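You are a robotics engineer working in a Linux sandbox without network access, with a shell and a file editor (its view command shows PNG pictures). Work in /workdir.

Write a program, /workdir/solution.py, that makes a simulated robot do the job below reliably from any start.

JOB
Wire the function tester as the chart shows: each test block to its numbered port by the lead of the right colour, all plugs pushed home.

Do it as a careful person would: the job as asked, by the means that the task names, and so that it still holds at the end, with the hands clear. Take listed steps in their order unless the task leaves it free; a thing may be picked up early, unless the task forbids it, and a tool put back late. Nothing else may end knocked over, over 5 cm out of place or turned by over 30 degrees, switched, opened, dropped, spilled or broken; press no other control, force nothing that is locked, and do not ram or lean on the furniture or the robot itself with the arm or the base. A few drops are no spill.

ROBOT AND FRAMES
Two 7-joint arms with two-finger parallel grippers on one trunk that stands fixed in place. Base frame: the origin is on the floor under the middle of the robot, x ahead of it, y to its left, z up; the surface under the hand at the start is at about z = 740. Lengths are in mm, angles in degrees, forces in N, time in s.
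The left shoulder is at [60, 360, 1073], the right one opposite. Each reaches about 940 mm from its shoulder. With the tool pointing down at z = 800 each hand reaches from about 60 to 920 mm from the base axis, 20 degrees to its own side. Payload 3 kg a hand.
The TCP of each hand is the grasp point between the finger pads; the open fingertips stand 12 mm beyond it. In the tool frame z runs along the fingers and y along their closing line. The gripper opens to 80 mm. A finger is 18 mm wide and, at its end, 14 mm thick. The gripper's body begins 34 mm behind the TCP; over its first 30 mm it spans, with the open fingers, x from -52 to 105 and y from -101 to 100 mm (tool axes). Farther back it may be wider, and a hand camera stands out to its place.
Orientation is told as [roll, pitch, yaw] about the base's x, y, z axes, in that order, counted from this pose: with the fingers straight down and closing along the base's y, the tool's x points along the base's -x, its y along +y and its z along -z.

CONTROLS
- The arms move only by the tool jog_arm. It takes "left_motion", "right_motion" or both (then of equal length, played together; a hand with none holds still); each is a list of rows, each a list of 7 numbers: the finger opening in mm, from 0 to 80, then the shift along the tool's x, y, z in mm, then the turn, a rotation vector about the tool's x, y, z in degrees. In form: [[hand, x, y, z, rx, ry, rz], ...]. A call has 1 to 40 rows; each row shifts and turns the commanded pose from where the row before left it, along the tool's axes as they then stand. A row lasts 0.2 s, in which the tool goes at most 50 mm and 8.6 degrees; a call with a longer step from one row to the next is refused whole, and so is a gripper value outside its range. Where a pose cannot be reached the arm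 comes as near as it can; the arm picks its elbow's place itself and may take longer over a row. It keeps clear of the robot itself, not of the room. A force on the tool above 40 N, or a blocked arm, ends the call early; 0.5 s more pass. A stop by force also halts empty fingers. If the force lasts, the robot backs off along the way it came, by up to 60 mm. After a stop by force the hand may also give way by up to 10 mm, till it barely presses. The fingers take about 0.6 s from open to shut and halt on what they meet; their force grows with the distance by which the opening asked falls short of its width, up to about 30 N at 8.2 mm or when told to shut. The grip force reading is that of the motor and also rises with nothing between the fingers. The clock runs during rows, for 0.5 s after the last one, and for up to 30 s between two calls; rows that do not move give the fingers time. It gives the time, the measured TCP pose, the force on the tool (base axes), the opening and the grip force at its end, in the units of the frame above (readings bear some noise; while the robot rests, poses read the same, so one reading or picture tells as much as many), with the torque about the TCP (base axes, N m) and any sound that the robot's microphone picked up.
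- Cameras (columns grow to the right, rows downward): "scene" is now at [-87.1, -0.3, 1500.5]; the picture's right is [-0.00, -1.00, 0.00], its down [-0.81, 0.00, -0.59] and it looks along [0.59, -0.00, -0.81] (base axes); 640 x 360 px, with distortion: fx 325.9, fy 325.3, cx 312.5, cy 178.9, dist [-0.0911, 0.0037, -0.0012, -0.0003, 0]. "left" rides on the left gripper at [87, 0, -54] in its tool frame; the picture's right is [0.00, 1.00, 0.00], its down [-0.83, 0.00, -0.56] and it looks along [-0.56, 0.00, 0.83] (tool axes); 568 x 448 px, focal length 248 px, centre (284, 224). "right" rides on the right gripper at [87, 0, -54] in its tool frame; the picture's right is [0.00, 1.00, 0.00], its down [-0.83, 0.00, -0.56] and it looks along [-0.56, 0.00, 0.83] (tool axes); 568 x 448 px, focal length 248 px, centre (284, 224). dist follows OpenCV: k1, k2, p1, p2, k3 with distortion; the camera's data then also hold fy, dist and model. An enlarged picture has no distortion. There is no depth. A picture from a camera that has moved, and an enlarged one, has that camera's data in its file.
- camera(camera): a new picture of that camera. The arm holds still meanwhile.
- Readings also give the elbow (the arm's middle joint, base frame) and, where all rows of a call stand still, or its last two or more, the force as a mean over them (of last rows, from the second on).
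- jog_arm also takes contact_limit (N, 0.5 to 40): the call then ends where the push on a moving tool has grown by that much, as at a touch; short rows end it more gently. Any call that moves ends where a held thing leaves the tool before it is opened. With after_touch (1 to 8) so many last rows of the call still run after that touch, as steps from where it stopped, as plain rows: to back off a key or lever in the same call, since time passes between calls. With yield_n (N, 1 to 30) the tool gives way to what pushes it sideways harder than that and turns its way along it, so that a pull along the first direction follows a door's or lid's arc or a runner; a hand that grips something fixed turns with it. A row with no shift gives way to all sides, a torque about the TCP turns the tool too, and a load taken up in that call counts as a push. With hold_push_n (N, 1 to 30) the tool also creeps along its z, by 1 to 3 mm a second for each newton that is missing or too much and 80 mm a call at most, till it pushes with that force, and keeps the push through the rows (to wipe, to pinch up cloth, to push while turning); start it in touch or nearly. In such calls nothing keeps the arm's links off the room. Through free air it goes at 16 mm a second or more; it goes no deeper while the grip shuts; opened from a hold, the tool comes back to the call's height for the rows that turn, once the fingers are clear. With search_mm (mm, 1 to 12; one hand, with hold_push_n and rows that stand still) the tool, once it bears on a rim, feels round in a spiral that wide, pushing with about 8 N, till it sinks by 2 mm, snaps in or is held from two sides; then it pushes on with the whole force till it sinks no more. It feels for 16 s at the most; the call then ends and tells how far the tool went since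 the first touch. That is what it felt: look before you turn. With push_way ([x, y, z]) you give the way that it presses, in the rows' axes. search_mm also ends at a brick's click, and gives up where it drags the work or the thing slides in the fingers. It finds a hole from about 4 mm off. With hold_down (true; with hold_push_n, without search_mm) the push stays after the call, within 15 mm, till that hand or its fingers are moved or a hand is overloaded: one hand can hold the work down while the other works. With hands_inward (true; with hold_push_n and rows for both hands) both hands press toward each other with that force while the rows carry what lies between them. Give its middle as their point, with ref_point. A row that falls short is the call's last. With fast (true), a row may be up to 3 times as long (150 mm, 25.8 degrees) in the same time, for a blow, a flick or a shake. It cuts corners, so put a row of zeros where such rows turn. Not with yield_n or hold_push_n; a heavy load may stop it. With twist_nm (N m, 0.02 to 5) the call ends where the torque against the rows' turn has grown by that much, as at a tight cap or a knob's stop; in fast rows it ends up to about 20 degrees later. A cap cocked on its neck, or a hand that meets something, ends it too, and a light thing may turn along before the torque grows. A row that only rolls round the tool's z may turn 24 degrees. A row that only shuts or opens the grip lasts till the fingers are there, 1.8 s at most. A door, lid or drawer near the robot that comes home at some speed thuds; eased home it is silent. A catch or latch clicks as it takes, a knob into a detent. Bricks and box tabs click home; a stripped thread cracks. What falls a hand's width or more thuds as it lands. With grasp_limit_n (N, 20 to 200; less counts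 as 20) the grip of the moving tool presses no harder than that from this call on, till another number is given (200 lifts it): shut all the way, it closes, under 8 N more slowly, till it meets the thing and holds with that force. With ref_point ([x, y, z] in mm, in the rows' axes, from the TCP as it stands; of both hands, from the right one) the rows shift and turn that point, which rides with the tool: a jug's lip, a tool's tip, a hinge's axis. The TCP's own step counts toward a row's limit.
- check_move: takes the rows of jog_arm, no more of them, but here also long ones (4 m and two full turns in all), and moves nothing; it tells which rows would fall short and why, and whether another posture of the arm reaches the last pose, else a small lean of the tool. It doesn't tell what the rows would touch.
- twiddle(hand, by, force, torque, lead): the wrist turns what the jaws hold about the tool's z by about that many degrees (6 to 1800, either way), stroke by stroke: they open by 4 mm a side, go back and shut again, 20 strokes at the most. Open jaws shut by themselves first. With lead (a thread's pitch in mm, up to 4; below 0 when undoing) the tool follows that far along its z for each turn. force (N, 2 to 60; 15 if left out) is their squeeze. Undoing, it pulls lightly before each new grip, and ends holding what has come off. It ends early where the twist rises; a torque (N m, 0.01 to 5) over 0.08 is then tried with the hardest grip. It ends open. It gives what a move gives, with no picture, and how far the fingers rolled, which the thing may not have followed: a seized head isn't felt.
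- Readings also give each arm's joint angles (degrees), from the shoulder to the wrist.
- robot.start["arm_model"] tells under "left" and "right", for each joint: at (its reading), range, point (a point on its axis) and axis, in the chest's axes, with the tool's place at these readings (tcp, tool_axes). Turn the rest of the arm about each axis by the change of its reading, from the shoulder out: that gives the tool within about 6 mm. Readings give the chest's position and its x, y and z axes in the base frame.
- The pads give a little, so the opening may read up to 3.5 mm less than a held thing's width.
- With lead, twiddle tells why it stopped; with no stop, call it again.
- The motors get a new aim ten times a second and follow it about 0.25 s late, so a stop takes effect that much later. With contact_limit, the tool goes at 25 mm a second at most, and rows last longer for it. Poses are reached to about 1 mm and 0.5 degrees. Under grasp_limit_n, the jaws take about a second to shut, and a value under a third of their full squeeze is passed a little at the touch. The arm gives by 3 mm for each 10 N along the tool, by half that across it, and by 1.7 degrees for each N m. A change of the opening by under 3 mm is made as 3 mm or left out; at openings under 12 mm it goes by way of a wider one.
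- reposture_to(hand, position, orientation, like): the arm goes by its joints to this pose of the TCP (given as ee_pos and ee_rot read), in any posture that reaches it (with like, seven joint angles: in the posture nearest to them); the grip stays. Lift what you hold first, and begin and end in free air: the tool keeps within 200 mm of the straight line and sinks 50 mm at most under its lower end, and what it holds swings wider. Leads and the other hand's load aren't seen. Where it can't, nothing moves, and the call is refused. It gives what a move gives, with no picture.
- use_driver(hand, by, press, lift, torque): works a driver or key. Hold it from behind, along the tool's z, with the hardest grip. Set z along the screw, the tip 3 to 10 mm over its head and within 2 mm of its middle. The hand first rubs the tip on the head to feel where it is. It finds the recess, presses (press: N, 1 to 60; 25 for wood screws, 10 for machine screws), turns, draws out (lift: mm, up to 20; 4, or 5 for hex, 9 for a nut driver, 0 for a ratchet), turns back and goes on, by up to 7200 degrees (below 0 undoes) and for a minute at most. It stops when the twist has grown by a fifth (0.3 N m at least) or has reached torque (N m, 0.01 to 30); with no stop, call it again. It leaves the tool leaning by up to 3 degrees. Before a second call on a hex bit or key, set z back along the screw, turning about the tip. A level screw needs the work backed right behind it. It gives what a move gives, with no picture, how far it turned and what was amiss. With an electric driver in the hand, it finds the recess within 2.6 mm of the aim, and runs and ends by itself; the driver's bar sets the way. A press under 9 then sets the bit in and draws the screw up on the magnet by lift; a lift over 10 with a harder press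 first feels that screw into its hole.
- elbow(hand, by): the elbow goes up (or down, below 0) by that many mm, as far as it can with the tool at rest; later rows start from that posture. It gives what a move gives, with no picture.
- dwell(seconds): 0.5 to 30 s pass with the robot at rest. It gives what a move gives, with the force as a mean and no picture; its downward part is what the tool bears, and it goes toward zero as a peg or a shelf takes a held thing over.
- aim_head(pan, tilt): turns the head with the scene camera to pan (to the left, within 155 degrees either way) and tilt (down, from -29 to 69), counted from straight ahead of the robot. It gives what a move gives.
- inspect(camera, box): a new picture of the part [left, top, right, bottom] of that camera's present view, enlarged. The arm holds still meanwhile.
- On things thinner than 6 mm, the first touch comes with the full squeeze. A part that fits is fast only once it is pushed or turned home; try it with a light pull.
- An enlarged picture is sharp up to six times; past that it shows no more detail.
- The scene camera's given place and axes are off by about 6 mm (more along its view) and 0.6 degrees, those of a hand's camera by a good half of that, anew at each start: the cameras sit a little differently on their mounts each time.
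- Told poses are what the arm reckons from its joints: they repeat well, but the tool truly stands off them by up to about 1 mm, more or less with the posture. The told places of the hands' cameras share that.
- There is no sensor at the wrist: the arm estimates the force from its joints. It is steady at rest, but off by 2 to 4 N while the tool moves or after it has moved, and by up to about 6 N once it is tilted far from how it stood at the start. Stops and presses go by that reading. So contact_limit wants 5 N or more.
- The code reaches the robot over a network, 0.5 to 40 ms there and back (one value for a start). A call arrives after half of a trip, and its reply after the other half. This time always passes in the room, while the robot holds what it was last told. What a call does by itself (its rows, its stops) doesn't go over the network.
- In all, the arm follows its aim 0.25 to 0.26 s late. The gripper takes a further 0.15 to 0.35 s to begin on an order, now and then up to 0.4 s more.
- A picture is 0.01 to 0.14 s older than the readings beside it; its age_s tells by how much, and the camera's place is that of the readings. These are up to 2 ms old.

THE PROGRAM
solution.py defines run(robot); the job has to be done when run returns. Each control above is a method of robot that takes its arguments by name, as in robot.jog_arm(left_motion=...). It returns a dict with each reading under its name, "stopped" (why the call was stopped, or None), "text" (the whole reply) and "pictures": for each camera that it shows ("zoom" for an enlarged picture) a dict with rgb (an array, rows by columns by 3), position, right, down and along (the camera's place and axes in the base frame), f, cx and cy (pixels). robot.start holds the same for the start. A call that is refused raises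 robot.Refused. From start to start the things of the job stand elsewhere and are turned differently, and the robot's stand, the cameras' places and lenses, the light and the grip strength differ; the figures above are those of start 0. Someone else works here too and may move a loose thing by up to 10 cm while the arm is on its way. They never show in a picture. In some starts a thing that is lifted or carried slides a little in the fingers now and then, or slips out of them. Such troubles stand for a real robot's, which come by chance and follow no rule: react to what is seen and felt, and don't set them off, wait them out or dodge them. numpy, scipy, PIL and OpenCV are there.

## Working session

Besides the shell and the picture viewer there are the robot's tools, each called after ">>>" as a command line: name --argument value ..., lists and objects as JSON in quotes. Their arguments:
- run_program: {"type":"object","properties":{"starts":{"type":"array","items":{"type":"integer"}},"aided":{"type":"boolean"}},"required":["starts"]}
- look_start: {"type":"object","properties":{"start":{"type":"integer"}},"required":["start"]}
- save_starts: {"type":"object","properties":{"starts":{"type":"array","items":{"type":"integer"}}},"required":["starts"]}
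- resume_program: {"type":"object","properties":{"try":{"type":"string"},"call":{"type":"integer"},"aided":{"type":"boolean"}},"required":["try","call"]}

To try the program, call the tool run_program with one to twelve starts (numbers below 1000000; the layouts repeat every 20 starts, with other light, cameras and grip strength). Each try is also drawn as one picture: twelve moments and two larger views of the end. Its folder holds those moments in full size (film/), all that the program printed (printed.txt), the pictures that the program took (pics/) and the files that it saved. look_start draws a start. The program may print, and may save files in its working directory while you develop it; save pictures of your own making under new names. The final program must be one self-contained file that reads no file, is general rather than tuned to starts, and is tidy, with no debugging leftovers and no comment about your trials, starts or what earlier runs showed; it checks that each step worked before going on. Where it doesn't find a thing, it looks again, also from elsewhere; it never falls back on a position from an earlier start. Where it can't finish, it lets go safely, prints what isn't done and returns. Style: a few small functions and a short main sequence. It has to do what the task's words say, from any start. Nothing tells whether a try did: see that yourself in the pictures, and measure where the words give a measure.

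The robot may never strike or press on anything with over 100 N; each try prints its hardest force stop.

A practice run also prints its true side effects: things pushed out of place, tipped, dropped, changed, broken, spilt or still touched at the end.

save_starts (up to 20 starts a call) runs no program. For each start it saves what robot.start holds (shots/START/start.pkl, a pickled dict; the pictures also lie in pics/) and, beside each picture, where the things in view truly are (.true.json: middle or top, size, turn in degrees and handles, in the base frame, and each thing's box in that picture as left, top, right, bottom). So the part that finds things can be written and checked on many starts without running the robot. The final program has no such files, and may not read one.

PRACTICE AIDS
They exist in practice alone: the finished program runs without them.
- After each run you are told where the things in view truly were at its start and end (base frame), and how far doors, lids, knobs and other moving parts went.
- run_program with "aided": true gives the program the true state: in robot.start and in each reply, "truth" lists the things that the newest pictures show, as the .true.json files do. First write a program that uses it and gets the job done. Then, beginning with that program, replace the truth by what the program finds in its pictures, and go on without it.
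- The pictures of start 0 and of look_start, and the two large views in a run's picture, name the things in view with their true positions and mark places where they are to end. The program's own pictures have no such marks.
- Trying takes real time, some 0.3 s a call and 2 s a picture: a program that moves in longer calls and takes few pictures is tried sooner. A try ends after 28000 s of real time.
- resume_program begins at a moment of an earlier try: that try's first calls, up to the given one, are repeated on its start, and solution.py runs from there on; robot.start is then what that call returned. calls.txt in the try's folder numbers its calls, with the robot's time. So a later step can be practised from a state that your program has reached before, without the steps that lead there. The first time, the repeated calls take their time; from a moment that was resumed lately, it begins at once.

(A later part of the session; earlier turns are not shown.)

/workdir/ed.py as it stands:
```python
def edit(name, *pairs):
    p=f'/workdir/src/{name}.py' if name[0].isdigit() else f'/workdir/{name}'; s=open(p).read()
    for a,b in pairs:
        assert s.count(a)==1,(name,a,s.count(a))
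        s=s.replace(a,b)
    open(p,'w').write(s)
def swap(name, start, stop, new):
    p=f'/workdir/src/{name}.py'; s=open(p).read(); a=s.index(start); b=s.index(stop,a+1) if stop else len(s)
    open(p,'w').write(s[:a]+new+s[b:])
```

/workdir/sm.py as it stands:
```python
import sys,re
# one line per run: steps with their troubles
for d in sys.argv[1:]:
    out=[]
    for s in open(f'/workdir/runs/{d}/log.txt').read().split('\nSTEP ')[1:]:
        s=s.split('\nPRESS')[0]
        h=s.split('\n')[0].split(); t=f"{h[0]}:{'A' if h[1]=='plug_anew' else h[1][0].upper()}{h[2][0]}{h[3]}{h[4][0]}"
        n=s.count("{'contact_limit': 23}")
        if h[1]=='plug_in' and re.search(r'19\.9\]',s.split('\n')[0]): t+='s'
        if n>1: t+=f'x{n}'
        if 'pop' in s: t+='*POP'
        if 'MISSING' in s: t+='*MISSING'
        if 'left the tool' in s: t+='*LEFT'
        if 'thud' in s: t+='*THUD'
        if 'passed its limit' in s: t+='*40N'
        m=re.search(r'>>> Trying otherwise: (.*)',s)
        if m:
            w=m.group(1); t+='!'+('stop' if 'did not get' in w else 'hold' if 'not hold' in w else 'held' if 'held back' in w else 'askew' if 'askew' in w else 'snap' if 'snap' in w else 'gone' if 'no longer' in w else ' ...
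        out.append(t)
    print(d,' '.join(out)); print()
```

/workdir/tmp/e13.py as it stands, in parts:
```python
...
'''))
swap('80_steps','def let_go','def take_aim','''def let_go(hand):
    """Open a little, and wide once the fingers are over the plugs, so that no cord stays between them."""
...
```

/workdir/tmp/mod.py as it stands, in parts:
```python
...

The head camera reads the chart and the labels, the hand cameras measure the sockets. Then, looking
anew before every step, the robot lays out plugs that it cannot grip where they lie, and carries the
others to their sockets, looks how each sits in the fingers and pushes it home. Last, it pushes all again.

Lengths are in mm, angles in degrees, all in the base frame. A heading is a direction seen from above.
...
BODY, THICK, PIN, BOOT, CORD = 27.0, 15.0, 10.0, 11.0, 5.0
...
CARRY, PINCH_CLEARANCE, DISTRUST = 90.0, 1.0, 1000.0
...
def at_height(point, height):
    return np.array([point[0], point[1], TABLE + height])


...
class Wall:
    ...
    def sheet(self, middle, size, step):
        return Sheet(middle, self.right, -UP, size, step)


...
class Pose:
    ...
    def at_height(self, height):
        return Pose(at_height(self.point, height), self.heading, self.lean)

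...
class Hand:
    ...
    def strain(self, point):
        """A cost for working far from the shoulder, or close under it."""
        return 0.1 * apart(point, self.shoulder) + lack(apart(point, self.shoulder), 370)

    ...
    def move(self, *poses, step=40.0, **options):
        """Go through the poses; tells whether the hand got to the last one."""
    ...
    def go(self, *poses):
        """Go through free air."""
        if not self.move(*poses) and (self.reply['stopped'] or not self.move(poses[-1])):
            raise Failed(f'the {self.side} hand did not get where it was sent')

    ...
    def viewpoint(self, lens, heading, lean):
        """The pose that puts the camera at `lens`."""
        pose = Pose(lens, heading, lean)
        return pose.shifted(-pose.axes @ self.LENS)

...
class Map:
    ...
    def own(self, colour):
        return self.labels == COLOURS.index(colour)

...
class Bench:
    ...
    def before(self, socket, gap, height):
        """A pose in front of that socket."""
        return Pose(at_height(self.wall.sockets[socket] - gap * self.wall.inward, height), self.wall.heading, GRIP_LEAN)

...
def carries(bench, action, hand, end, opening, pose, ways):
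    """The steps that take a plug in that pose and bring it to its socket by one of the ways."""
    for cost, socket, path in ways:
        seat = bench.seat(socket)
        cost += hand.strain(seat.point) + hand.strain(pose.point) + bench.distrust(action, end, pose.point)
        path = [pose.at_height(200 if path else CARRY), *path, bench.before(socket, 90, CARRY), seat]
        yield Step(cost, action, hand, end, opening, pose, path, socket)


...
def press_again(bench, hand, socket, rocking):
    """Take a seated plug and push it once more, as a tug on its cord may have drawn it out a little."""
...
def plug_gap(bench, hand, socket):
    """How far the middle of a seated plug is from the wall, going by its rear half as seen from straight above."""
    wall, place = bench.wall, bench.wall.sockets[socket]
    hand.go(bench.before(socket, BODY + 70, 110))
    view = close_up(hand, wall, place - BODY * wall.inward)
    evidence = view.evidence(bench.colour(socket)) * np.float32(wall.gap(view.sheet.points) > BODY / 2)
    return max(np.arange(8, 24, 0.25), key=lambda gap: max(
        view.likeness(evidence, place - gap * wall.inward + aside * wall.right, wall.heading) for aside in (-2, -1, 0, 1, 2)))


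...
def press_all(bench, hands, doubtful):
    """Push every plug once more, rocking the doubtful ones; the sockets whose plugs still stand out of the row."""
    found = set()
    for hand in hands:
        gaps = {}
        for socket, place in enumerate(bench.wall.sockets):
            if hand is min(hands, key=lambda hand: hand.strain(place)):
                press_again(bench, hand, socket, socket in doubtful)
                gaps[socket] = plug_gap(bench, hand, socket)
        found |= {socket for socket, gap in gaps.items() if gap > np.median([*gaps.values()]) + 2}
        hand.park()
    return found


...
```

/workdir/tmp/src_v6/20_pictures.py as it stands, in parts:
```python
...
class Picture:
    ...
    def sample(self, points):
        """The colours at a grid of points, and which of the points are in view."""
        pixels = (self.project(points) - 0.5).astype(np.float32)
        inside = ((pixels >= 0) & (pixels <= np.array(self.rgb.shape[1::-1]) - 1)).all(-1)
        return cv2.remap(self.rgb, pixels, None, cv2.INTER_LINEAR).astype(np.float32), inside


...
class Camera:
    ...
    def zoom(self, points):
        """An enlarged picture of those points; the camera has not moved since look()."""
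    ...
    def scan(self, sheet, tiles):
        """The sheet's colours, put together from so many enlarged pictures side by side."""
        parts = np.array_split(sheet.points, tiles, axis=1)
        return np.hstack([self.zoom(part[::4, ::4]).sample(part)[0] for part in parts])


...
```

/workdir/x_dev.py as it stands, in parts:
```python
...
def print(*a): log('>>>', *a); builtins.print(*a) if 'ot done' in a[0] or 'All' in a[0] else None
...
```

View /workdir/tmp/a.png

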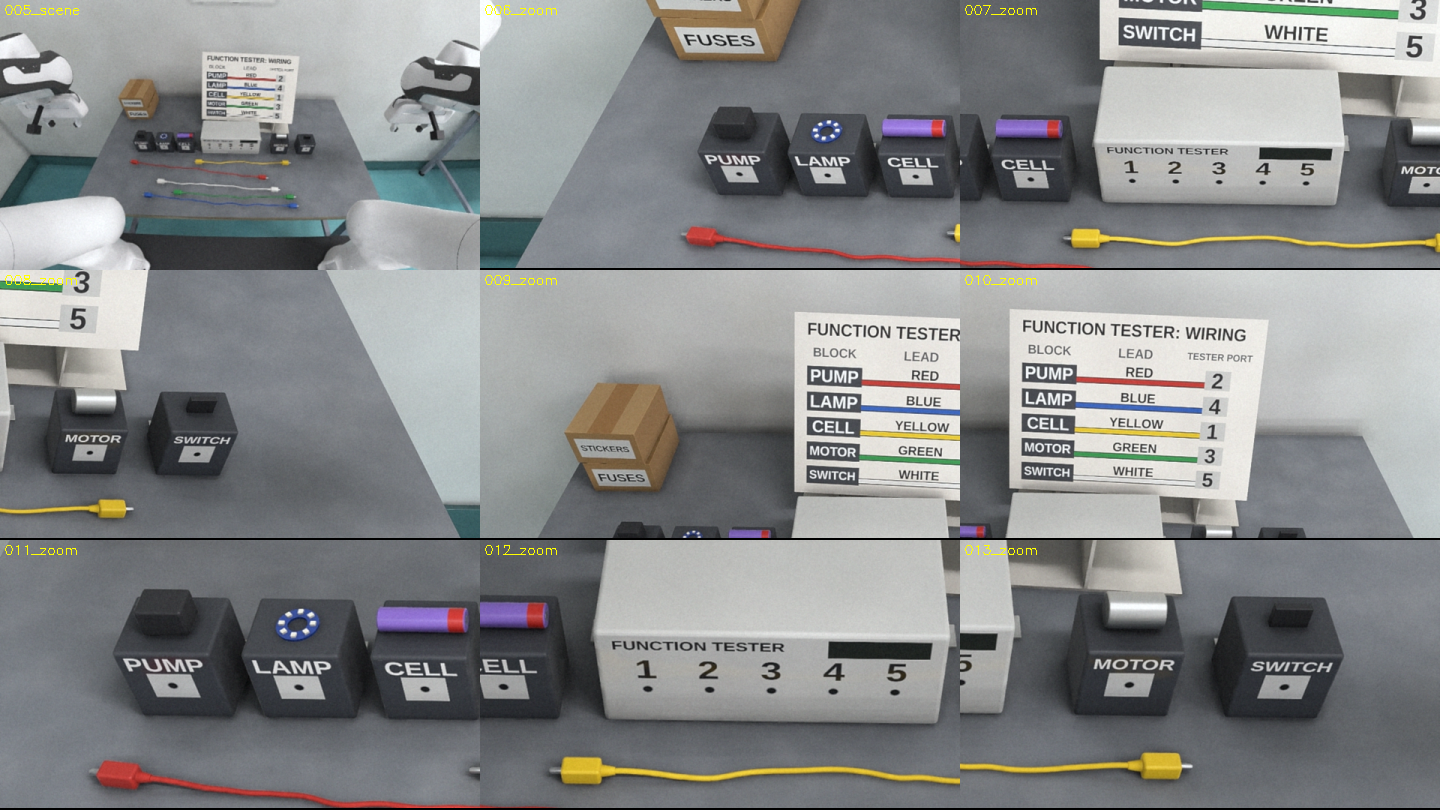

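```bash
cd /workdir; rm -rf tmp/src_v7; cp -r src tmp/src_v7; python3 - <<'E'
from ed import *
edit('20_pictures',('''        """The sheet's colours, put together from so many enlarged pictures side by side."""
        parts = np.array_split(sheet.points, tiles, axis=1)
        return np.hstack([self.zoom(part[::4, ::4]).sample(part)[0] for part in parts])
''','''        """The sheet's colours, from so many enlarged pictures side by side, each made as bright as the whole picture."""
        strips = []
        for part in np.array_split(sheet.points, tiles, axis=1):
            sharp, rough = self.zoom(part[::4, ::4]).sample(part)[0], self.whole.sample(part)[0]
            strips.append(np.minimum(sharp * (rough.mean() + 1) / (sharp.mean() + 1), 255))
        return np.hstack(strips)
'''))
edit('70_plan',("bench.before(socket, 90, CARRY), seat]","bench.before(socket, 72, CARRY), seat]"))
edit('80_steps',("    hand.go(bench.before(socket, BODY + 70, 110))\n","    hand.move(hand.viewpoint(at_height(place - BODY * wall.inward, 185), wall.heading, 5))\n"))
edit('90_main',('''        gaps = {}
        for socket, place in enumerate(bench.wall.sockets):
            if hand is min(hands, key=lambda hand: hand.strain(place)):
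                press_again(bench, hand, socket, socket in doubtful)
                gaps[socket] = plug_gap(bench, hand, socket)
''','''        own = [socket for socket, place in enumerate(bench.wall.sockets) if hand is min(hands, key=lambda hand: hand.strain(place))]
        for socket in own:
            press_again(bench, hand, socket, socket in doubtful)
        gaps = {socket: plug_gap(bench, hand, socket) for socket in own[::-1]}
'''))
edit('10_head',('''The head camera reads the chart and the labels, the hand cameras measure the sockets. Then, looking
anew before every step, the robot lays out plugs that it cannot grip where they lie, and carries the
others to their sockets, looks how each sits in the fingers and pushes it home. Last, it pushes all again.
''','''The head camera reads the chart and the labels, the hand cameras measure the sockets. Then the robot
wires lead after lead, looking anew before every step. A plug that cannot be gripped where it lies is
first laid out by its cord. The first plug of a lead is hoisted till the lead hangs clear of the others,
so that its second plug comes to lie on top. Each plug is looked at in the fingers, lined up with its
socket and pushed till it snaps in. Last, all plugs are pushed again and checked to stand in one row.
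'''))
E
./mkd.sh; grep -n "0.9 \* \|float64" src/20_pictures.py; python3 -c "
import numpy as np; a=np.ones((3,3),np.float32); print(np.minimum(a*(a.mean()+1)/(a.mean()+1),255).dtype, np.__version__)"
```

```text
float32 2.3.5
```

>>> run_program --starts '[720,721,722,723,729,731,735,724,727,732,736,739]' --aided true

```text
start 720: the program ran to its end; ended at 610 s after 319 calls; force stops 0; side effects: none; picture: runs/026_start720/film.png
truly, at the start (base frame, mm): red lead middle [459.0, 39.0, 743.0]; red plug middle [466.0, 315.0, 747.0], turned -91.0 degrees; red plug middle [447.0, -236.0, 747.0], turned -99.0 degrees; blue lead middle [281.0, 70.0, 743.0]; blue plug middle [282.0, 346.0, 747.0], turned -89.0 degrees; blue plug middle [284.0, -206.0, 747.0], turned -84.0 degrees; yellow lead middle [505.0, 115.0, 743.0]; yellow plug middle [512.0, 301.0, 747.0], turned -103.0 degrees; yellow plug middle [494.0, -70.0, 747.0], turned -81.0 degrees; green lead middle [424.0, -154.0, 743.0]; green plug middle [439.0, 61.0, 747.0], turned 80.0 degrees; green plug middle [411.0, -370.0, 747.0], turned -134.0 degrees; white lead middle [375.0, 10.0, 743.0]; white plug middle [336.0, 232.0, 747.0], turned 103.0 degrees; white plug middle [409.0, -213.0, 747.0], turned 96.0 degrees; wiring chart middle [782.0, 126.0, 906.0], turned -86.0 degrees
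truly, at the end (base frame, mm): red lead middle [429.0, 40.0, 743.0]; red plug middle [422.0, 315.0, 747.0], turned 71.0 degrees; red plug middle [447.0, -234.0, 747.0], turned -157.0 degrees; blue lead middle [390.0, 148.0, 757.0]; blue plug middle [508.0, -25.0, 780.0], turned 90.0 degrees; blue plug middle [508.0, 310.0, 780.0], turned -105.0 degrees; yellow lead middle [437.0, 111.0, 743.0]; yellow plug middle [436.0, 295.0, 747.0], turned 101.0 degrees; yellow plug middle [434.0, -75.0, 747.0], turned -72.0 degrees; green lead middle [406.0, -89.0, 761.0]; green plug middle [508.0, 20.0, 780.0], turned -88.0 degrees; green plug middle [508.0, -195.0, 780.0], turned -166.0 degrees; white lead middle [404.0, -192.0, 759.0]; white plug middle [508.0, -70.0, 780.0], turned -90.0 degrees; white plug middle [508.0, -310.0, 780.0], turned -135.0 degrees
Not done: no hand can get at what is still loose (red, yellow).

start 721: the program ran to its end; ended at 1002 s after 534 calls; force stops 0; side effects: none; picture: runs/026_start721/film.png
truly, at the start (base frame, mm): red lead middle [433.0, 162.0, 743.0]; red plug middle [463.0, 436.0, 747.0], turned -96.0 degrees; red plug middle [399.0, -112.0, 747.0], turned -104.0 degrees; blue lead middle [289.0, 58.0, 743.0]; blue plug middle [309.0, 333.0, 747.0], turned -93.0 degrees; blue plug middle [274.0, -217.0, 747.0], turned -88.0 degrees; yellow lead middle [474.0, -30.0, 743.0]; yellow plug middle [472.0, 155.0, 747.0], turned -100.0 degrees; yellow plug middle [473.0, -216.0, 747.0], turned -78.0 degrees; green lead middle [315.0, 5.0, 743.0]; green plug middle [324.0, 221.0, 747.0], turned -92.0 degrees; green plug middle [311.0, -211.0, 747.0], turned -96.0 degrees; white lead middle [360.0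, 71.0, 743.0]; white plug middle [372.0, 296.0, 747.0], turned -93.0 degrees; white plug middle [343.0, -155.0, 747.0], turned -87.0 degrees; wiring chart middle [757.0, -58.0, 906.0], turned -93.0 degrees
truly, at the end (base frame, mm): red lead middle [392.0, 233.0, 757.0]; red plug middle [508.0, 405.0, 780.0], turned -80.0 degrees; red plug middle [508.0, 65.0, 780.0], turned -90.0 degrees; blue lead middle [389.0, 149.0, 758.0]; blue plug middle [508.0, 310.0, 780.0], turned -141.0 degrees; blue plug middle [508.0, -25.0, 780.0], turned -90.0 degrees; yellow lead middle [411.0, 162.0, 760.0]; yellow plug middle [508.0, 110.0, 780.0], turned 2.0 degrees; yellow plug middle [508.0, 215.0, 780.0], turned -166.0 degrees; green lead middle [406.0, -88.0, 759.0]; green plug middle [508.0, 20.0, 780.0], turned 31.0 degrees; green plug middle [508.0, -195.0, 780.0], turned -142.0 degrees; white lead middle [405.0, -192.0, 757.0]; white plug middle [508.0, -70.0, 780.0], turned -35.0 degrees; white plug middle [508.0, -310.0, 780.0], turned 24.0 degrees
All leads are plugged in as the chart shows.

start 722: the program ran to its end; ended at 968 s after 496 calls; force stops 0; side effects: none; picture: runs/026_start722/film.png
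truly, at the start (base frame, mm): red lead middle [421.0, -88.0, 743.0]; red plug middle [404.0, 187.0, 747.0], turned -86.0 degrees; red plug middle [433.0, -364.0, 747.0], turned -94.0 degrees; blue lead middle [281.0, 104.0, 743.0]; blue plug middle [282.0, 380.0, 747.0], turned -89.0 degrees; blue plug middle [285.0, -172.0, 747.0], turned -84.0 degrees; yellow lead middle [456.0, 12.0, 743.0]; yellow plug middle [460.0, 198.0, 747.0], turned -102.0 degrees; yellow plug middle [448.0, -174.0, 747.0], turned -80.0 degrees; green lead middle [320.0, 13.0, 743.0]; green plug middle [302.0, 228.0, 747.0], turned -84.0 degrees; green plug middle [344.0, -202.0, 747.0], turned -89.0 degrees; white lead middle [378.0, -18.0, 743.0]; white plug middle [364.0, 207.0, 747.0], turned -87.0 degrees; white plug middle [388.0, -244.0, 747.0], turned -80.0 degrees; wiring chart middle [767.0, -86.0, 906.0], turned -92.0 degrees
truly, at the end (base frame, mm): red lead middle [392.0, 183.0, 756.0]; red plug middle [508.0, 355.0, 780.0], turned 35.0 degrees; red plug middle [508.0, 15.0, 780.0], turned -89.0 degrees; blue lead middle [390.0, 99.0, 758.0]; blue plug middle [508.0, -75.0, 780.0], turned 90.0 degrees; blue plug middle [508.0, 260.0, 780.0], turned -99.0 degrees; yellow lead middle [411.0, 119.0, 765.0]; yellow plug middle [508.0, 60.0, 780.0], turned 90.0 degrees; yellow plug middle [508.0, 165.0, 780.0], turned 92.0 degrees; green lead middle [407.0, -140.0, 761.0]; green plug middle [508.0, -245.0, 780.0], turned -102.0 degrees; green plug middle [508.0, -30.0, 780.0], turned 70.0 degrees; white lead middle [405.0, -248.0, 760.0]; white plug middle [508.0, -120.0, 780.0], turned -112.0 degrees; white plug middle [508.0, -360.0, 780.0], turned 122.0 degrees
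All leads are plugged in as the chart shows.

start 723: the program ran to its end; ended at 1187 s after 612 calls; force stops 0; side effects: none; picture: runs/026_start723/film.png
truly, at the start (base frame, mm): red lead middle [498.0, -49.0, 743.0]; red plug middle [494.0, 226.0, 747.0], turned -89.0 degrees; red plug middle [496.0, -325.0, 747.0], turned -97.0 degrees; blue lead middle [363.0, 55.0, 743.0]; blue plug middle [321.0, 327.0, 747.0], turned -80.0 degrees; blue plug middle [410.0, -217.0, 747.0], turned -75.0 degrees; yellow lead middle [445.0, -33.0, 743.0]; yellow plug middle [441.0, 153.0, 747.0], turned -99.0 degrees; yellow plug middle [446.0, -219.0, 747.0], turned -77.0 degrees; green lead middle [336.0, -98.0, 744.0]; green plug middle [326.0, 117.0, 747.0], turned -106.0 degrees; green plug middle [358.0, -313.0, 747.0], turned -85.0 degrees; white lead middle [325.0, 0.0, 743.0]; white plug middle [350.0, 224.0, 747.0], turned -93.0 degrees; white plug middle [306.0, -223.0, 747.0], turned -88.0 degrees; wiring chart middle [770.0, 103.0, 906.0], turned -93.0 degrees
truly, at the end (base frame, mm): red lead middle [400.0, 215.0, 759.0]; red plug middle [508.0, 65.0, 780.0], turned 90.0 degrees; red plug middle [508.0, 405.0, 780.0], turned 137.0 degrees; blue lead middle [392.0, 141.0, 755.0]; blue plug middle [508.0, -25.0, 780.0], turned 90.0 degrees; blue plug middle [508.0, 310.0, 780.0], turned 69.0 degrees; yellow lead middle [414.0, 164.0, 759.0]; yellow plug middle [508.0, 215.0, 780.0], turned 16.0 degrees; yellow plug middle [508.0, 110.0, 780.0], turned -80.0 degrees; green lead middle [406.0, -92.0, 760.0]; green plug middle [508.0, -195.0, 780.0], turned 61.0 degrees; green plug middle [508.0, 20.0, 780.0], turned 90.0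 degrees; white lead middle [409.0, -175.0, 761.0]; white plug middle [508.0, -310.0, 780.0], turned 39.0 degrees; white plug middle [508.0, -70.0, 780.0], turned 90.0 degrees
All leads are plugged in as the chart shows.

start 729: the program ran to its end; ended at 1127 s after 625 calls; force stops 1, the hardest at 40 N; side effects: none; picture: runs/026_start729/film.png
truly, at the start (base frame, mm): red lead middle [460.0, -1.0, 743.0]; red plug middle [421.0, 272.0, 747.0], turned 25.0 degrees; red plug middle [490.0, -275.0, 747.0], turned 124.0 degrees; blue lead middle [293.0, -30.0, 743.0]; blue plug middle [288.0, 246.0, 747.0], turned -83.0 degrees; blue plug middle [302.0, -306.0, 747.0], turned -74.0 degrees; yellow lead middle [466.0, 124.0, 745.0]; yellow plug middle [477.0, 310.0, 747.0], turned -142.0 degrees; yellow plug middle [452.0, -61.0, 748.0], turned -83.0 degrees; green lead middle [321.0, -19.0, 743.0]; green plug middle [334.0, 197.0, 747.0], turned -91.0 degrees; green plug middle [318.0, -234.0, 747.0], turned -69.0 degrees; white lead middle [341.0, 64.0, 744.0]; white plug middle [371.0, 288.0, 747.0], turned 82.0 degrees; white plug middle [311.0, -160.0, 748.0], turned -96.0 degrees; wiring chart middle [784.0, 194.0, 906.0], turned -83.0 degrees
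truly, at the end (base frame, mm): red lead middle [390.0, 284.0, 756.0]; red plug middle [508.0, 455.0, 780.0], turned -90.0 degrees; red plug middle [508.0, 115.0, 780.0], turned -90.0 degrees; blue lead middle [389.0, 199.0, 759.0]; blue plug middle [508.0, 25.0, 780.0], turned 89.0 degrees; blue plug middle [508.0, 360.0, 780.0], turned 116.0 degrees; yellow lead middle [413.0, 215.0, 760.0]; yellow plug middle [508.0, 265.0, 780.0], turned 4.0 degrees; yellow plug middle [508.0, 160.0, 779.0], turned -142.0 degrees; green lead middle [407.0, -39.0, 759.0]; green plug middle [508.0, -145.0, 780.0], turned -10.0 degrees; green plug middle [508.0, 70.0, 780.0], turned 113.0 degrees; white lead middle [405.0, -143.0, 758.0]; white plug middle [508.0, -260.0, 780.0], turned 32.0 degrees; white plug middle [508.0, -20.0, 780.0], turned 39.0 degrees
All leads are plugged in as the chart shows.

start 731: the program ran to its end; ended at 1075 s after 592 calls; force stops 0; side effects: none; picture: runs/026_start731/film.png
truly, at the start (base frame, mm): red lead middle [456.0, 271.0, 743.0]; red plug middle [413.0, 543.0, 747.0], turned -84.0 degrees; red plug middle [496.0, -1.0, 747.0], turned -83.0 degrees; blue lead middle [363.0, 96.0, 743.0]; blue plug middle [306.0, 365.0, 747.0], turned -71.0 degrees; blue plug middle [426.0, -172.0, 747.0], turned -73.0 degrees; yellow lead middle [452.0, 140.0, 743.0]; yellow plug middle [464.0, 323.0, 747.0], turned 47.0 degrees; yellow plug middle [462.0, -45.0, 747.0], turned -91.0 degrees; green lead middle [316.0, 73.0, 743.0]; green plug middle [332.0, 288.0, 747.0], turned -81.0 degrees; green plug middle [307.0, -143.0, 747.0], turned -144.0 degrees; white lead middle [434.0, 52.0, 743.0]; white plug middle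 [388.0, 273.0, 747.0], turned -81.0 degrees; white plug middle [479.0, -169.0, 747.0], turned -74.0 degrees
truly, at the end (base frame, mm): red lead middle [393.0, 326.0, 758.0]; red plug middle [508.0, 505.0, 780.0], turned -111.0 degrees; red plug middle [508.0, 165.0, 780.0], turned -90.0 degrees; blue lead middle [434.0, 238.0, 773.0]; blue plug middle [508.0, 410.0, 780.0], turned -90.0 degrees; blue plug middle [508.0, 75.0, 780.0], turned 90.0 degrees; yellow lead middle [460.0, 221.0, 774.0]; yellow plug middle [508.0, 210.0, 780.0], turned -139.0 degrees; yellow plug middle [508.0, 315.0, 780.0], turned 97.0 degrees; green lead middle [407.0, 18.0, 758.0]; green plug middle [508.0, 120.0, 780.0], turned -57.0 degrees; green plug middle [508.0, -95.0, 780.0], turned 149.0 degrees; white lead middle [405.0, -90.0, 758.0]; white plug middle [508.0, 30.0, 780.0], turned -3.0 degrees; white plug middle [508.0, -210.0, 780.0], turned -71.0 degrees
All leads are plugged in as the chart shows.

start 735: the program ran to its end; ended at 1044 s after 554 calls; force stops 0; side effects: none; picture: runs/026_start735/film.png
truly, at the start (base frame, mm): red lead middle [453.0, 67.0, 743.0]; red plug middle [480.0, 342.0, 747.0], turned -95.0 degrees; red plug middle [421.0, -207.0, 747.0], turned -103.0 degrees; blue lead middle [285.0, 36.0, 743.0]; blue plug middle [294.0, 311.0, 747.0], turned 89.0 degrees; blue plug middle [286.0, -240.0, 747.0], turned 88.0 degrees; yellow lead middle [474.0, 83.0, 743.0]; yellow plug middle [492.0, 268.0, 747.0], turned -106.0 degrees; yellow plug middle [453.0, -101.0, 747.0], turned -84.0 degrees; green lead middle [308.0, 26.0, 743.0]; green plug middle [304.0, 242.0, 747.0], turned 159.0 degrees; green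 plug middle [318.0, -189.0, 747.0], turned -75.0 degrees; white lead middle [332.0, 112.0, 744.0]; white plug middle [357.0, 337.0, 747.0], turned -103.0 degrees; white plug middle [302.0, -112.0, 748.0], turned -98.0 degrees; wiring chart middle [801.0, 112.0, 906.0], turned -94.0 degrees
truly, at the end (base frame, mm): red lead middle [391.0, 281.0, 757.0]; red plug middle [508.0, 455.0, 780.0], turned -90.0 degrees; red plug middle [508.0, 115.0, 780.0], turned 178.0 degrees; blue lead middle [390.0, 199.0, 757.0]; blue plug middle [508.0, 25.0, 780.0], turned 90.0 degrees; blue plug middle [508.0, 360.0, 780.0], turned -150.0 degrees; yellow lead middle [412.0, 210.0, 760.0]; yellow plug middle [508.0, 160.0, 780.0], turned 4.0 degrees; yellow plug middle [508.0, 265.0, 780.0], turned -35.0 degrees; green lead middle [406.0, -38.0, 761.0]; green plug middle [508.0, -145.0, 780.0], turned 63.0 degrees; green plug middle [508.0, 70.0, 780.0], turned 85.0 degrees; white lead middle [404.0, -143.0, 758.0]; white plug middle [508.0, -20.0, 780.0], turned -90.0 degrees; white plug middle [508.0, -260.0, 780.0], turned 175.0 degrees
All leads are plugged in as the chart shows.

start 724: the program ran to its end; ended at 997 s after 515 calls; force stops 0; side effects: none; picture: runs/026_start724/film.png
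truly, at the start (base frame, mm): red lead middle [525.0, 22.0, 743.0]; red plug middle [497.0, 296.0, 747.0], turned -84.0 degrees; red plug middle [548.0, -253.0, 747.0], turned -93.0 degrees; blue lead middle [385.0, 72.0, 743.0]; blue plug middle [428.0, 344.0, 747.0], turned -97.0 degrees; blue plug middle [347.0, -201.0, 747.0], turned -92.0 degrees; yellow lead middle [488.0, -20.0, 743.0]; yellow plug middle [492.0, 165.0, 747.0], turned -103.0 degrees; yellow plug middle [480.0, -206.0, 747.0], turned -80.0 degrees; green lead middle [426.0, -190.0, 743.0]; green plug middle [448.0, 25.0, 747.0], turned -95.0 degrees; green plug middle [408.0, -405.0, 747.0], turned -99.0 degrees; white lead middle [515.0, -85.0, 743.0]; white plug middle [526.0, 140.0, 748.0], turned -96.0 degrees; white plug middle [501.0, -311.0, 747.0], turned -88.0 degrees; wiring chart middle [838.0, -75.0, 906.0], turned -92.0 degrees
truly, at the end (base frame, mm): red lead middle [443.0, 186.0, 756.0]; red plug middle [558.0, 15.0, 780.0], turned -15.0 degrees; red plug middle [558.0, 355.0, 780.0], turned 90.0 degrees; blue lead middle [439.0, 98.0, 758.0]; blue plug middle [558.0, 260.0, 780.0], turned 92.0 degrees; blue plug middle [558.0, -75.0, 780.0], turned -90.0 degrees; yellow lead middle [463.0, 110.0, 760.0]; yellow plug middle [558.0, 165.0, 780.0], turned 7.0 degrees; yellow plug middle [558.0, 60.0, 780.0], turned 166.0 degrees; green lead middle [457.0, -136.0, 759.0]; green plug middle [558.0, -245.0, 780.0], turned -16.0 degrees; green plug middle [558.0, -30.0, 780.0], turned 132.0 degrees; white lead middle [455.0, -238.0, 757.0]; white plug middle [558.0, -120.0, 780.0], turned -26.0 degrees; white plug middle [558.0, -360.0, 780.0], turned 174.0 degrees
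All leads are plugged in as the chart shows.

start 727: the program ran to its end; ended at 910 s after 474 calls; force stops 0; side effects: none; picture: runs/026_start727/film.png
truly, at the start (base frame, mm): red lead middle [512.0, -74.0, 743.0]; red plug middle [498.0, 201.0, 747.0], turned -87.0 degrees; red plug middle [522.0, -350.0, 747.0], turned -95.0 degrees; blue lead middle [396.0, -88.0, 743.0]; blue plug middle [430.0, 186.0, 747.0], turned -96.0 degrees; blue plug middle [367.0, -362.0, 747.0], turned -91.0 degrees; yellow lead middle [556.0, -24.0, 743.0]; yellow plug middle [568.0, 162.0, 747.0], turned -105.0 degrees; yellow plug middle [540.0, -209.0, 747.0], turned -82.0 degrees; green lead middle [443.0, -223.0, 743.0]; green plug middle [433.0, -8.0, 747.0], turned -86.0 degrees; green plug middle [458.0, -438.0, 747.0], turned -91.0 degrees; white lead middle [472.0, -59.0, 743.0]; white plug middle [464.0, 167.0, 747.0], turned -89.0 degrees; white plug middle [474.0, -285.0, 747.0], turned -82.0 degrees
truly, at the end (base frame, mm): red lead middle [491.0, 133.0, 756.0]; red plug middle [608.0, -35.0, 780.0], turned 178.0 degrees; red plug middle [608.0, 305.0, 780.0], turned -76.0 degrees; blue lead middle [489.0, 47.0, 758.0]; blue plug middle [608.0, 210.0, 780.0], turned -92.0 degrees; blue plug middle [608.0, -125.0, 780.0], turned -90.0 degrees; yellow lead middle [511.0, 64.0, 764.0]; yellow plug middle [608.0, 10.0, 780.0], turned 90.0 degrees; yellow plug middle [608.0, 115.0, 780.0], turned 89.0 degrees; green lead middle [506.0, -189.0, 761.0]; green plug middle [608.0, -80.0, 780.0], turned 68.0 degrees; green plug middle [608.0, -295.0, 780.0], turned 38.0 degrees; white lead middle [505.0, -298.0, 760.0]; white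 plug middle [608.0, -170.0, 780.0], turned -143.0 degrees; white plug middle [608.0, -410.0, 780.0], turned -170.0 degrees
All leads are plugged in as the chart shows.

start 732: the program ran to its end; ended at 939 s after 509 calls; force stops 0; side effects: none; picture: runs/026_start732/film.png
truly, at the start (base frame, mm): red lead middle [481.0, 130.0, 744.0]; red plug middle [420.0, 399.0, 747.0], turned -62.0 degrees; red plug middle [543.0, -138.0, 747.0], turned -91.0 degrees; blue lead middle [421.0, -18.0, 743.0]; blue plug middle [373.0, 253.0, 747.0], turned -70.0 degrees; blue plug middle [468.0, -289.0, 747.0], turned 77.0 degrees; yellow lead middle [520.0, 116.0, 744.0]; yellow plug middle [529.0, 301.0, 747.0], turned -106.0 degrees; yellow plug middle [508.0, -69.0, 748.0], turned -93.0 degrees; green lead middle [449.0, 56.0, 744.0]; green plug middle [495.0, 266.0, 747.0], turned -69.0 degrees; green plug middle [375.0, -145.0, 747.0], turned -133.0 degrees; white lead middle [403.0, -45.0, 744.0]; white plug middle [400.0, 181.0, 748.0], turned -84.0 degrees; white plug middle [398.0, -270.0, 747.0], turned -83.0 degrees; wiring chart middle [820.0, 89.0, 906.0], turned -93.0 degrees
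truly, at the end (base frame, mm): red lead middle [446.0, 222.0, 757.0]; red plug middle [558.0, 405.0, 780.0], turned 12.0 degrees; red plug middle [558.0, 65.0, 780.0], turned -90.0 degrees; blue lead middle [440.0, 139.0, 756.0]; blue plug middle [558.0, 310.0, 780.0], turned 139.0 degrees; blue plug middle [558.0, -25.0, 780.0], turned -90.0 degrees; yellow lead middle [462.0, 164.0, 760.0]; yellow plug middle [558.0, 110.0, 780.0], turned -9.0 degrees; yellow plug middle [558.0, 215.0, 780.0], turned 164.0 degrees; green lead middle [457.0, -82.0, 758.0]; green plug middle [558.0, 20.0, 780.0], turned 53.0 degrees; green plug middle [558.0, -195.0, 780.0], turned 175.0 degrees; white lead middle [455.0, -190.0, 757.0]; white plug middle [558.0, -70.0, 780.0], turned 32.0 degrees; white plug middle [558.0, -310.0, 780.0], turned -173.0 degrees
All leads are plugged in as the chart shows.

start 736: the program ran to its end; ended at 1116 s after 632 calls; force stops 0; side effects: none; picture: runs/026_start736/film.png
truly, at the start (base frame, mm): red lead middle [535.0, -2.0, 743.0]; red plug middle [539.0, 274.0, 747.0], turned -91.0 degrees; red plug middle [526.0, -278.0, 747.0], turned -97.0 degrees; blue lead middle [354.0, 110.0, 743.0]; blue plug middle [392.0, 383.0, 747.0], turned -96.0 degrees; blue plug middle [321.0, -164.0, 747.0], turned -91.0 degrees; yellow lead middle [529.0, -2.0, 745.0]; yellow plug middle [500.0, 181.0, 747.0], turned 139.0 degrees; yellow plug middle [579.0, -181.0, 747.0], turned -67.0 degrees; green lead middle [375.0, -83.0, 743.0]; green plug middle [369.0, 133.0, 747.0], turned -88.0 degrees; green plug middle [384.0, -299.0, 747.0], turned -92.0 degrees; white lead middle [490.0, -154.0, 743.0]; white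 plug middle [496.0, 72.0, 747.0], turned 81.0 degrees; white plug middle [477.0, -379.0, 747.0], turned 76.0 degrees; wiring chart middle [833.0, -17.0, 906.0], turned -89.0 degrees
truly, at the end (base frame, mm): red lead middle [441.0, 192.0, 757.0]; red plug middle [558.0, 15.0, 780.0], turned 90.0 degrees; red plug middle [558.0, 355.0, 780.0], turned -51.0 degrees; blue lead middle [439.0, 99.0, 758.0]; blue plug middle [558.0, 260.0, 780.0], turned 97.0 degrees; blue plug middle [558.0, -75.0, 780.0], turned -90.0 degrees; yellow lead middle [462.0, 113.0, 761.0]; yellow plug middle [558.0, 165.0, 780.0], turned 94.0 degrees; yellow plug middle [558.0, 60.0, 780.0], turned -90.0 degrees; green lead middle [457.0, -138.0, 759.0]; green plug middle [558.0, -245.0, 780.0], turned -105.0 degrees; green plug middle [558.0, -30.0, 780.0], turned 37.0 degrees; white lead middle [455.0, -238.0, 757.0]; white plug middle [558.0, -360.0, 780.0], turned 61.0 degrees; white plug middle [558.0, -120.0, 780.0], turned 153.0 degrees
All leads are plugged in as the chart shows.

start 739: the program ran to its end; ended at 1128 s after 625 calls; force stops 0; side effects: none; picture: runs/026_start739/film.png
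truly, at the start (base frame, mm): red lead middle [517.0, 6.0, 743.0]; red plug middle [501.0, 282.0, 747.0], turned -86.0 degrees; red plug middle [527.0, -269.0, 747.0], turned -94.0 degrees; blue lead middle [341.0, 48.0, 743.0]; blue plug middle [374.0, 322.0, 747.0], turned -95.0 degrees; blue plug middle [313.0, -226.0, 747.0], turned -90.0 degrees; yellow lead middle [555.0, -1.0, 743.0]; yellow plug middle [543.0, 184.0, 747.0], turned -97.0 degrees; yellow plug middle [564.0, -186.0, 747.0], turned -75.0 degrees; green lead middle [450.0, -101.0, 743.0]; green plug middle [445.0, 115.0, 747.0], turned -88.0 degrees; green plug middle [459.0, -316.0, 747.0], turned -92.0 degrees; white lead middle [407.0, -23.0, 743.0]; white plug middle [409.0, 202.0, 747.0], turned -91.0 degrees; white plug middle [401.0, -249.0, 747.0], turned -84.0 degrees; wiring chart middle [810.0, 18.0, 906.0], turned -90.0 degrees
truly, at the end (base frame, mm): red lead middle [443.0, 224.0, 757.0]; red plug middle [558.0, 65.0, 780.0], turned 83.0 degrees; red plug middle [558.0, 405.0, 780.0], turned 90.0 degrees; blue lead middle [439.0, 147.0, 758.0]; blue plug middle [558.0, 310.0, 780.0], turned -163.0 degrees; blue plug middle [558.0, -25.0, 780.0], turned -90.0 degrees; yellow lead middle [462.0, 163.0, 760.0]; yellow plug middle [558.0, 110.0, 780.0], turned 74.0 degrees; yellow plug middle [558.0, 215.0, 780.0], turned -108.0 degrees; green lead middle [456.0, -87.0, 759.0]; green plug middle [558.0, 20.0, 780.0], turned 133.0 degrees; green plug middle [558.0, -195.0, 780.0], turned 135.0 degrees; white lead middle [455.0, -191.0, 758.0]; white plug middle [558.0, -70.0, 780.0], turned 33.0 degrees; white plug middle [558.0, -310.0, 780.0], turned 122.0 degrees
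All leads are plugged in as the chart shows.
```

```bash
cd /workdir; python3 sm.py $(cd runs; ls -d 026_*) | grep . | cut -c1-300; grep -n "STEP\|unreach\|>>>" runs/026_start720/log.txt | cut -c1-330 | head -60; ls runs/026_start720/m*.jpg
```

```text
026_start720 1:Ry-l 2:Ry-l 3:Ry-r 4:Ry-l 5:Pw9rs 6:Pw7r 7:Pg8r 8:Pg5l 9:Pb1l 10:Pb6r
026_start721 1:Ry-r 2:Ly-r 3:Lr-l 4:Pr0l 5:Pr4ls 6:Py2l 7:Py3ls 8:Pw9rs 9:Pw7rs 10:Pg8ls 11:Pg5l 12:Pb1l!free 13:Pb1r 14:Pb6r
026_start722 1:Ly-l 2:Py2ls 3:Lr-l 4:Py3ls 5:Pr0l 6:Pr4rs 7:Pw9r 8:Pw7rs 9:Pg8rs 10:Pg5r 11:Pb1l 12:Pb6l
026_start723 1:Rr-r 2:Ly-l 3:Lr-r 4:Pr0l 5:Pr4rs 6:Py2ls!rest 7:Py2ls 8:Py3ls 9:Pg8rs 10:Pg5l 11:Pw9rsx2 12:Lw-l!rest 13:Aw9r*POP 14:Aw9r*POP 15:Pw7ls 16:Pb1ls 17:Pb6rs
026_start724 1:Lw-r 2:Ly-r 3:Lr-l 4:Pw9r 5:Pw7rs 6:Pr4l 7:Pr0l 8:Py3rs 9:Py2ls 10:Pg5r 11:Pg8rs 12:Pb1l 13:Pb6r
026_start727 1:Ly-r 2:Py2rsx6 3:Py3rs 4:Pr4ls 5:Pr0l 6:Pw9rs 7:Pw7rs 8:Pg8r 9:Pg5rs 10:Pb1ls 11:Pb6r
026_start729 1:Ry-l 2:Ry-l 3:Ry-l 4:Rr-r 5:Lr-r 6:Pw9r 7:Lr-r 8:Ly-l 9:Pw7lsx3*40N 10:Pr0ls 11:Pr4rs!askew 12:Pr4l 13:Py2ls 14:Py3ls 15:Pg8rs 16:Pg5l 17:Pb1l 18:Pb6r
026_start731 1:Ry-l 2:Ry-l 3:Ly-l 4:Pr0l 5:Pr4rs 6:Lw-r 7:Ly-l 8:Pg8rs!free 9:Pg8r 10:Pg5rs 11:Py2ls 12:Py3ls 13:Pw9rx3 14:Pw7l 15:Pb1ls 16:Pb6ls!rest 17:Pb6l
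026_start732 1:Ry-l 2:Ry-l 3:Ry-l 4:Pr0l 5:Pr4r 6:Py2l 7:Py3ls 8:Pg8rs 9:Pg5l 10:Pw9r 11:Pw7r 12:Pb1ls 13:Pb6r
026_start735 1:Ry-l 2:Ry-r 3:Ry-l 4:Lr-r 5:Ly-r 6:Py2rs 7:Py3ls 8:Pr4l 9:Pr0l 10:Pw9rs 11:Pw7ls 12:Pg8rs 13:Pg5l 14:Pb1l 15:Pb6r
026_start736 1:Lw-r 2:Ry-l 3:Rr-r 4:Lr-r 5:Ly-l 6:Py2l 7:Py3rs 8:Pr0l 9:Pr4r 10:Pw7r 11:Pw9r 12:Pg8ls 13:Pg5r 14:Pb1l 15:Pb6r
026_start739 1:Ry-l 2:Ry-r 3:Ry-l 4:Ry-r 5:Lr-r 6:Ly-l!rest 7:Ly-l!rest 8:Ry-r 9:Pr4l 10:Ly-r 11:Pr0l 12:Py2r 13:Py3ls 14:Pg8r 15:Pg5l 16:Pw9r 17:Pw7r 18:Pb1l 19:Pb6r
20:STEP 1 rake yellow - left cost 350 open 0 [503.9   9.7  16. ] 0 35 -> [436.9   9.8  16. ] 0 L 370 gap 18 0.9s
35:STEP 2 rake yellow - left cost 267 open 0 [501.8 202.2  15.8] 180 -28 -> [437.3 202.3  15.8] 180 L 380 gap 20 2.6s
48:STEP 3 rake yellow - right cost 289 open 0 [467.7 -32.9  14.4] -180 -10 -> [436.9 -32.9  14.4] -180 L 380 gap 54 0.7s
61:STEP 4 rake yellow - left cost 297 open 0 [475.9 250.   14.4] 180 -10 -> [437.3 250.1  14.4] 180 L 380 gap 46 0.9s
74:STEP 5 plug_in white 9 right cost 83 open 20 [ 408.8 -209.7   19.9] -78 15.0 -> [ 504.4 -310.    48. ] 0 L 455 gap 113 1.5s
96:STEP 6 plug_in white 7 right cost 100 open 28 [334.4  18.9  15.4] 77 15.0 -> [504.8 -70.3  48. ] 0 L 455 gap 188 1.7s
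117:STEP 7 plug_in green 8 right cost 102 open 28 [ 411.2 -364.7   15.4] -93 15.0 -> [ 504.6 -194.4   48. ] 0 L 430 gap 110 1.4s
139:STEP 8 plug_in green 5 left cost 96 open 28 [332.7  68.3  15.4] 57 15.0 -> [505.   19.3  48. ] 0 L 430 gap 189 1.2s
158:STEP 9 plug_in blue 1 left cost 109 open 28 [ 284.7 -202.4   15.4] -88 15.0 -> [505.4 308.9  48. ] 0 L 550 gap 237 2.1s
181:STEP 10 plug_in blue 6 right cost 102 open 28 [ 315.7 -106.8   15.4] -76 15.0 -> [504.9 -24.7  48. ] 0 L 550 gap 206 1.4s
200:NOSTEP 11
202:NOSTEP 12
204:NOSTEP 13
206:NOSTEP 14
207:>>> Not done: no hand can get at what is still loose (red, yellow).
runs/026_start720/m01.jpg
runs/026_start720/m02.jpg
runs/026_start720/m03.jpg
runs/026_start720/m04.jpg
runs/026_start720/m05.jpg
runs/026_start720/m06.jpg
runs/026_start720/m07.jpg
runs/026_start720/m08.jpg
runs/026_start720/m09.jpg
runs/026_start720/m10.jpg
runs/026_start720/m11.jpg
runs/026_start720/m12.jpg
runs/026_start720/m13.jpg
runs/026_start720/m14.jpg
```

```bash
cd /workdir; grep -n -B8 -A6 "passed its limit" runs/026_start729/log.txt | cut -c1-260; grep -h ">>>" runs/026_*/log.txt | sort | uniq -c; grep -h "^GAP" runs/026_*/log.txt | awk '{print $5}' | sort | uniq -c
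```

```text
156-   365s l 1 {'contact_limit': 7} [480.8 -19.3  51.1] 0 19 w 14.1 F [-0.4 -0.7 -1.9] [ 36  30   3 126 -57  15 -86]  HELD w 4.2 -0.7 -12.1 t94
157-   365s l 1 {'contact_limit': 7} [479.8 -19.7  51.7] 0 19 w 14.1 F [-0.4 -0.2 -1.3] [ 36  29   3 126 -57  16 -87]  HELD w 4.2 -0.3 -11.7 t94
158-   369s l 20 {'contact_limit': 23} [499.9 -18.9  50.1] 0 19 w 14.1 F [-3.  -1.9 -0.9] [ 33  31   4 123 -54  17 -91] stopped in row 15 (left hand): changed by as much as was ask HELD w 4.1 -1.1 -11.1 t94
159-   370s l 1 {'contact_limit': 23} [500.7 -19.1  52.8] 0 13 w 14.1 F [-5.2  2.9 -0.2] [  26   32   12  122  -44   20 -102]  HELD w 2.3 -0.9 -11.8 t88
160-   371s l 6 {'contact_limit': 23} [505.6 -18.8  53. ] 0 12 w 14.1 F [-23.1   5.8   2.1] [  25   32   13  121  -43   21 -104]  heard: snap HELD w 2.4 -1.2 -12.0 t87
161-   374s l 3  [505.4 -18.7  53. ] 0 12 w 28.1 F [-2.  -0.8 -1.7] [  25   32   13  122  -43   21 -104]  
162-   375s l 2  [512.5 -19.9  77.8] 0 13 w 28.1 F [-3.3 -1.8 -4. ] [  22   29   15  122  -40   23 -107]  
163-   376s l 3  [512.3 -20.2  79.3] 0 13 w 79.5 F [-4.9 -4.4 -1.2] [  22   29   15  122  -40   23 -107]  
164:   377s l 4  [512.2 -19.8 102. ] 0 13 w 79.9 F [-0.6 -1.6 -0.1] [  21   26   17  123  -38   25 -108] stopped in row 3 (left hand): passed its limit at 40 N (the  
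165-   382s l 18  [421.  370.2 269. ] 125 4 w 79.9 F [ 0.4 -1.8 -0.8] [ -4 -27   4 155  -1  53 -54]  
166-   383s l 7  [381.3 540.3 320.9] 180 0 w 79.9 F [ 0.6 -2.1 -0.2] [-24 -31  -4 151  -2  60 -26]  
167-  empty [0, 1, 2, 3, 4, 5, 6, 8] GAPS {7: 14.7, 9: 14.3}
168-STEP 10 plug_in red 0 left cost 105 open 20 [394.6 174.6  19.9] 118 15.0 -> [506.4 455.6  48. ] 0 L 560 gap 128 1.3s
169-   389s l 13  [392.5 173.6  90.4] 117 15 w 20.0 F [-0.6 -0.1  0.6] [  4   8  25 150 -19  36 -15]  
170-   390s l 1 {'contact_limit': 7} [395.  175.4  65.1] 117 15 w 20.0 F [-0.6 -0.6  0.6] [  5  13  23 149 -24  34 -12]  
     11 >>> All leads are plugged in as the chart shows.
      2 >>> Looking again: the hands do not see the sockets.
      1 >>> Not done: no hand can get at what is still loose (red, yellow).
      1 >>> Trying otherwise: the blue plug does not lie free where it was seen.
      1 >>> Trying otherwise: the green plug does not lie free where it was seen.
      5 >>> Trying otherwise: the left hand came to rest on something.
      1 >>> Trying otherwise: the red plug sits askew in the fingers.
      1 10.75
      6 11.0
      1 11.25
      5 12.0
      4 12.25
     12 12.5
      4 12.75
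     13 13.0
      8 13.25
     27 13.5
     11 13.75
      5 14.0
      3 14.25
      2 14.5
      3 14.75
      4 15.0
      1 15.75
```

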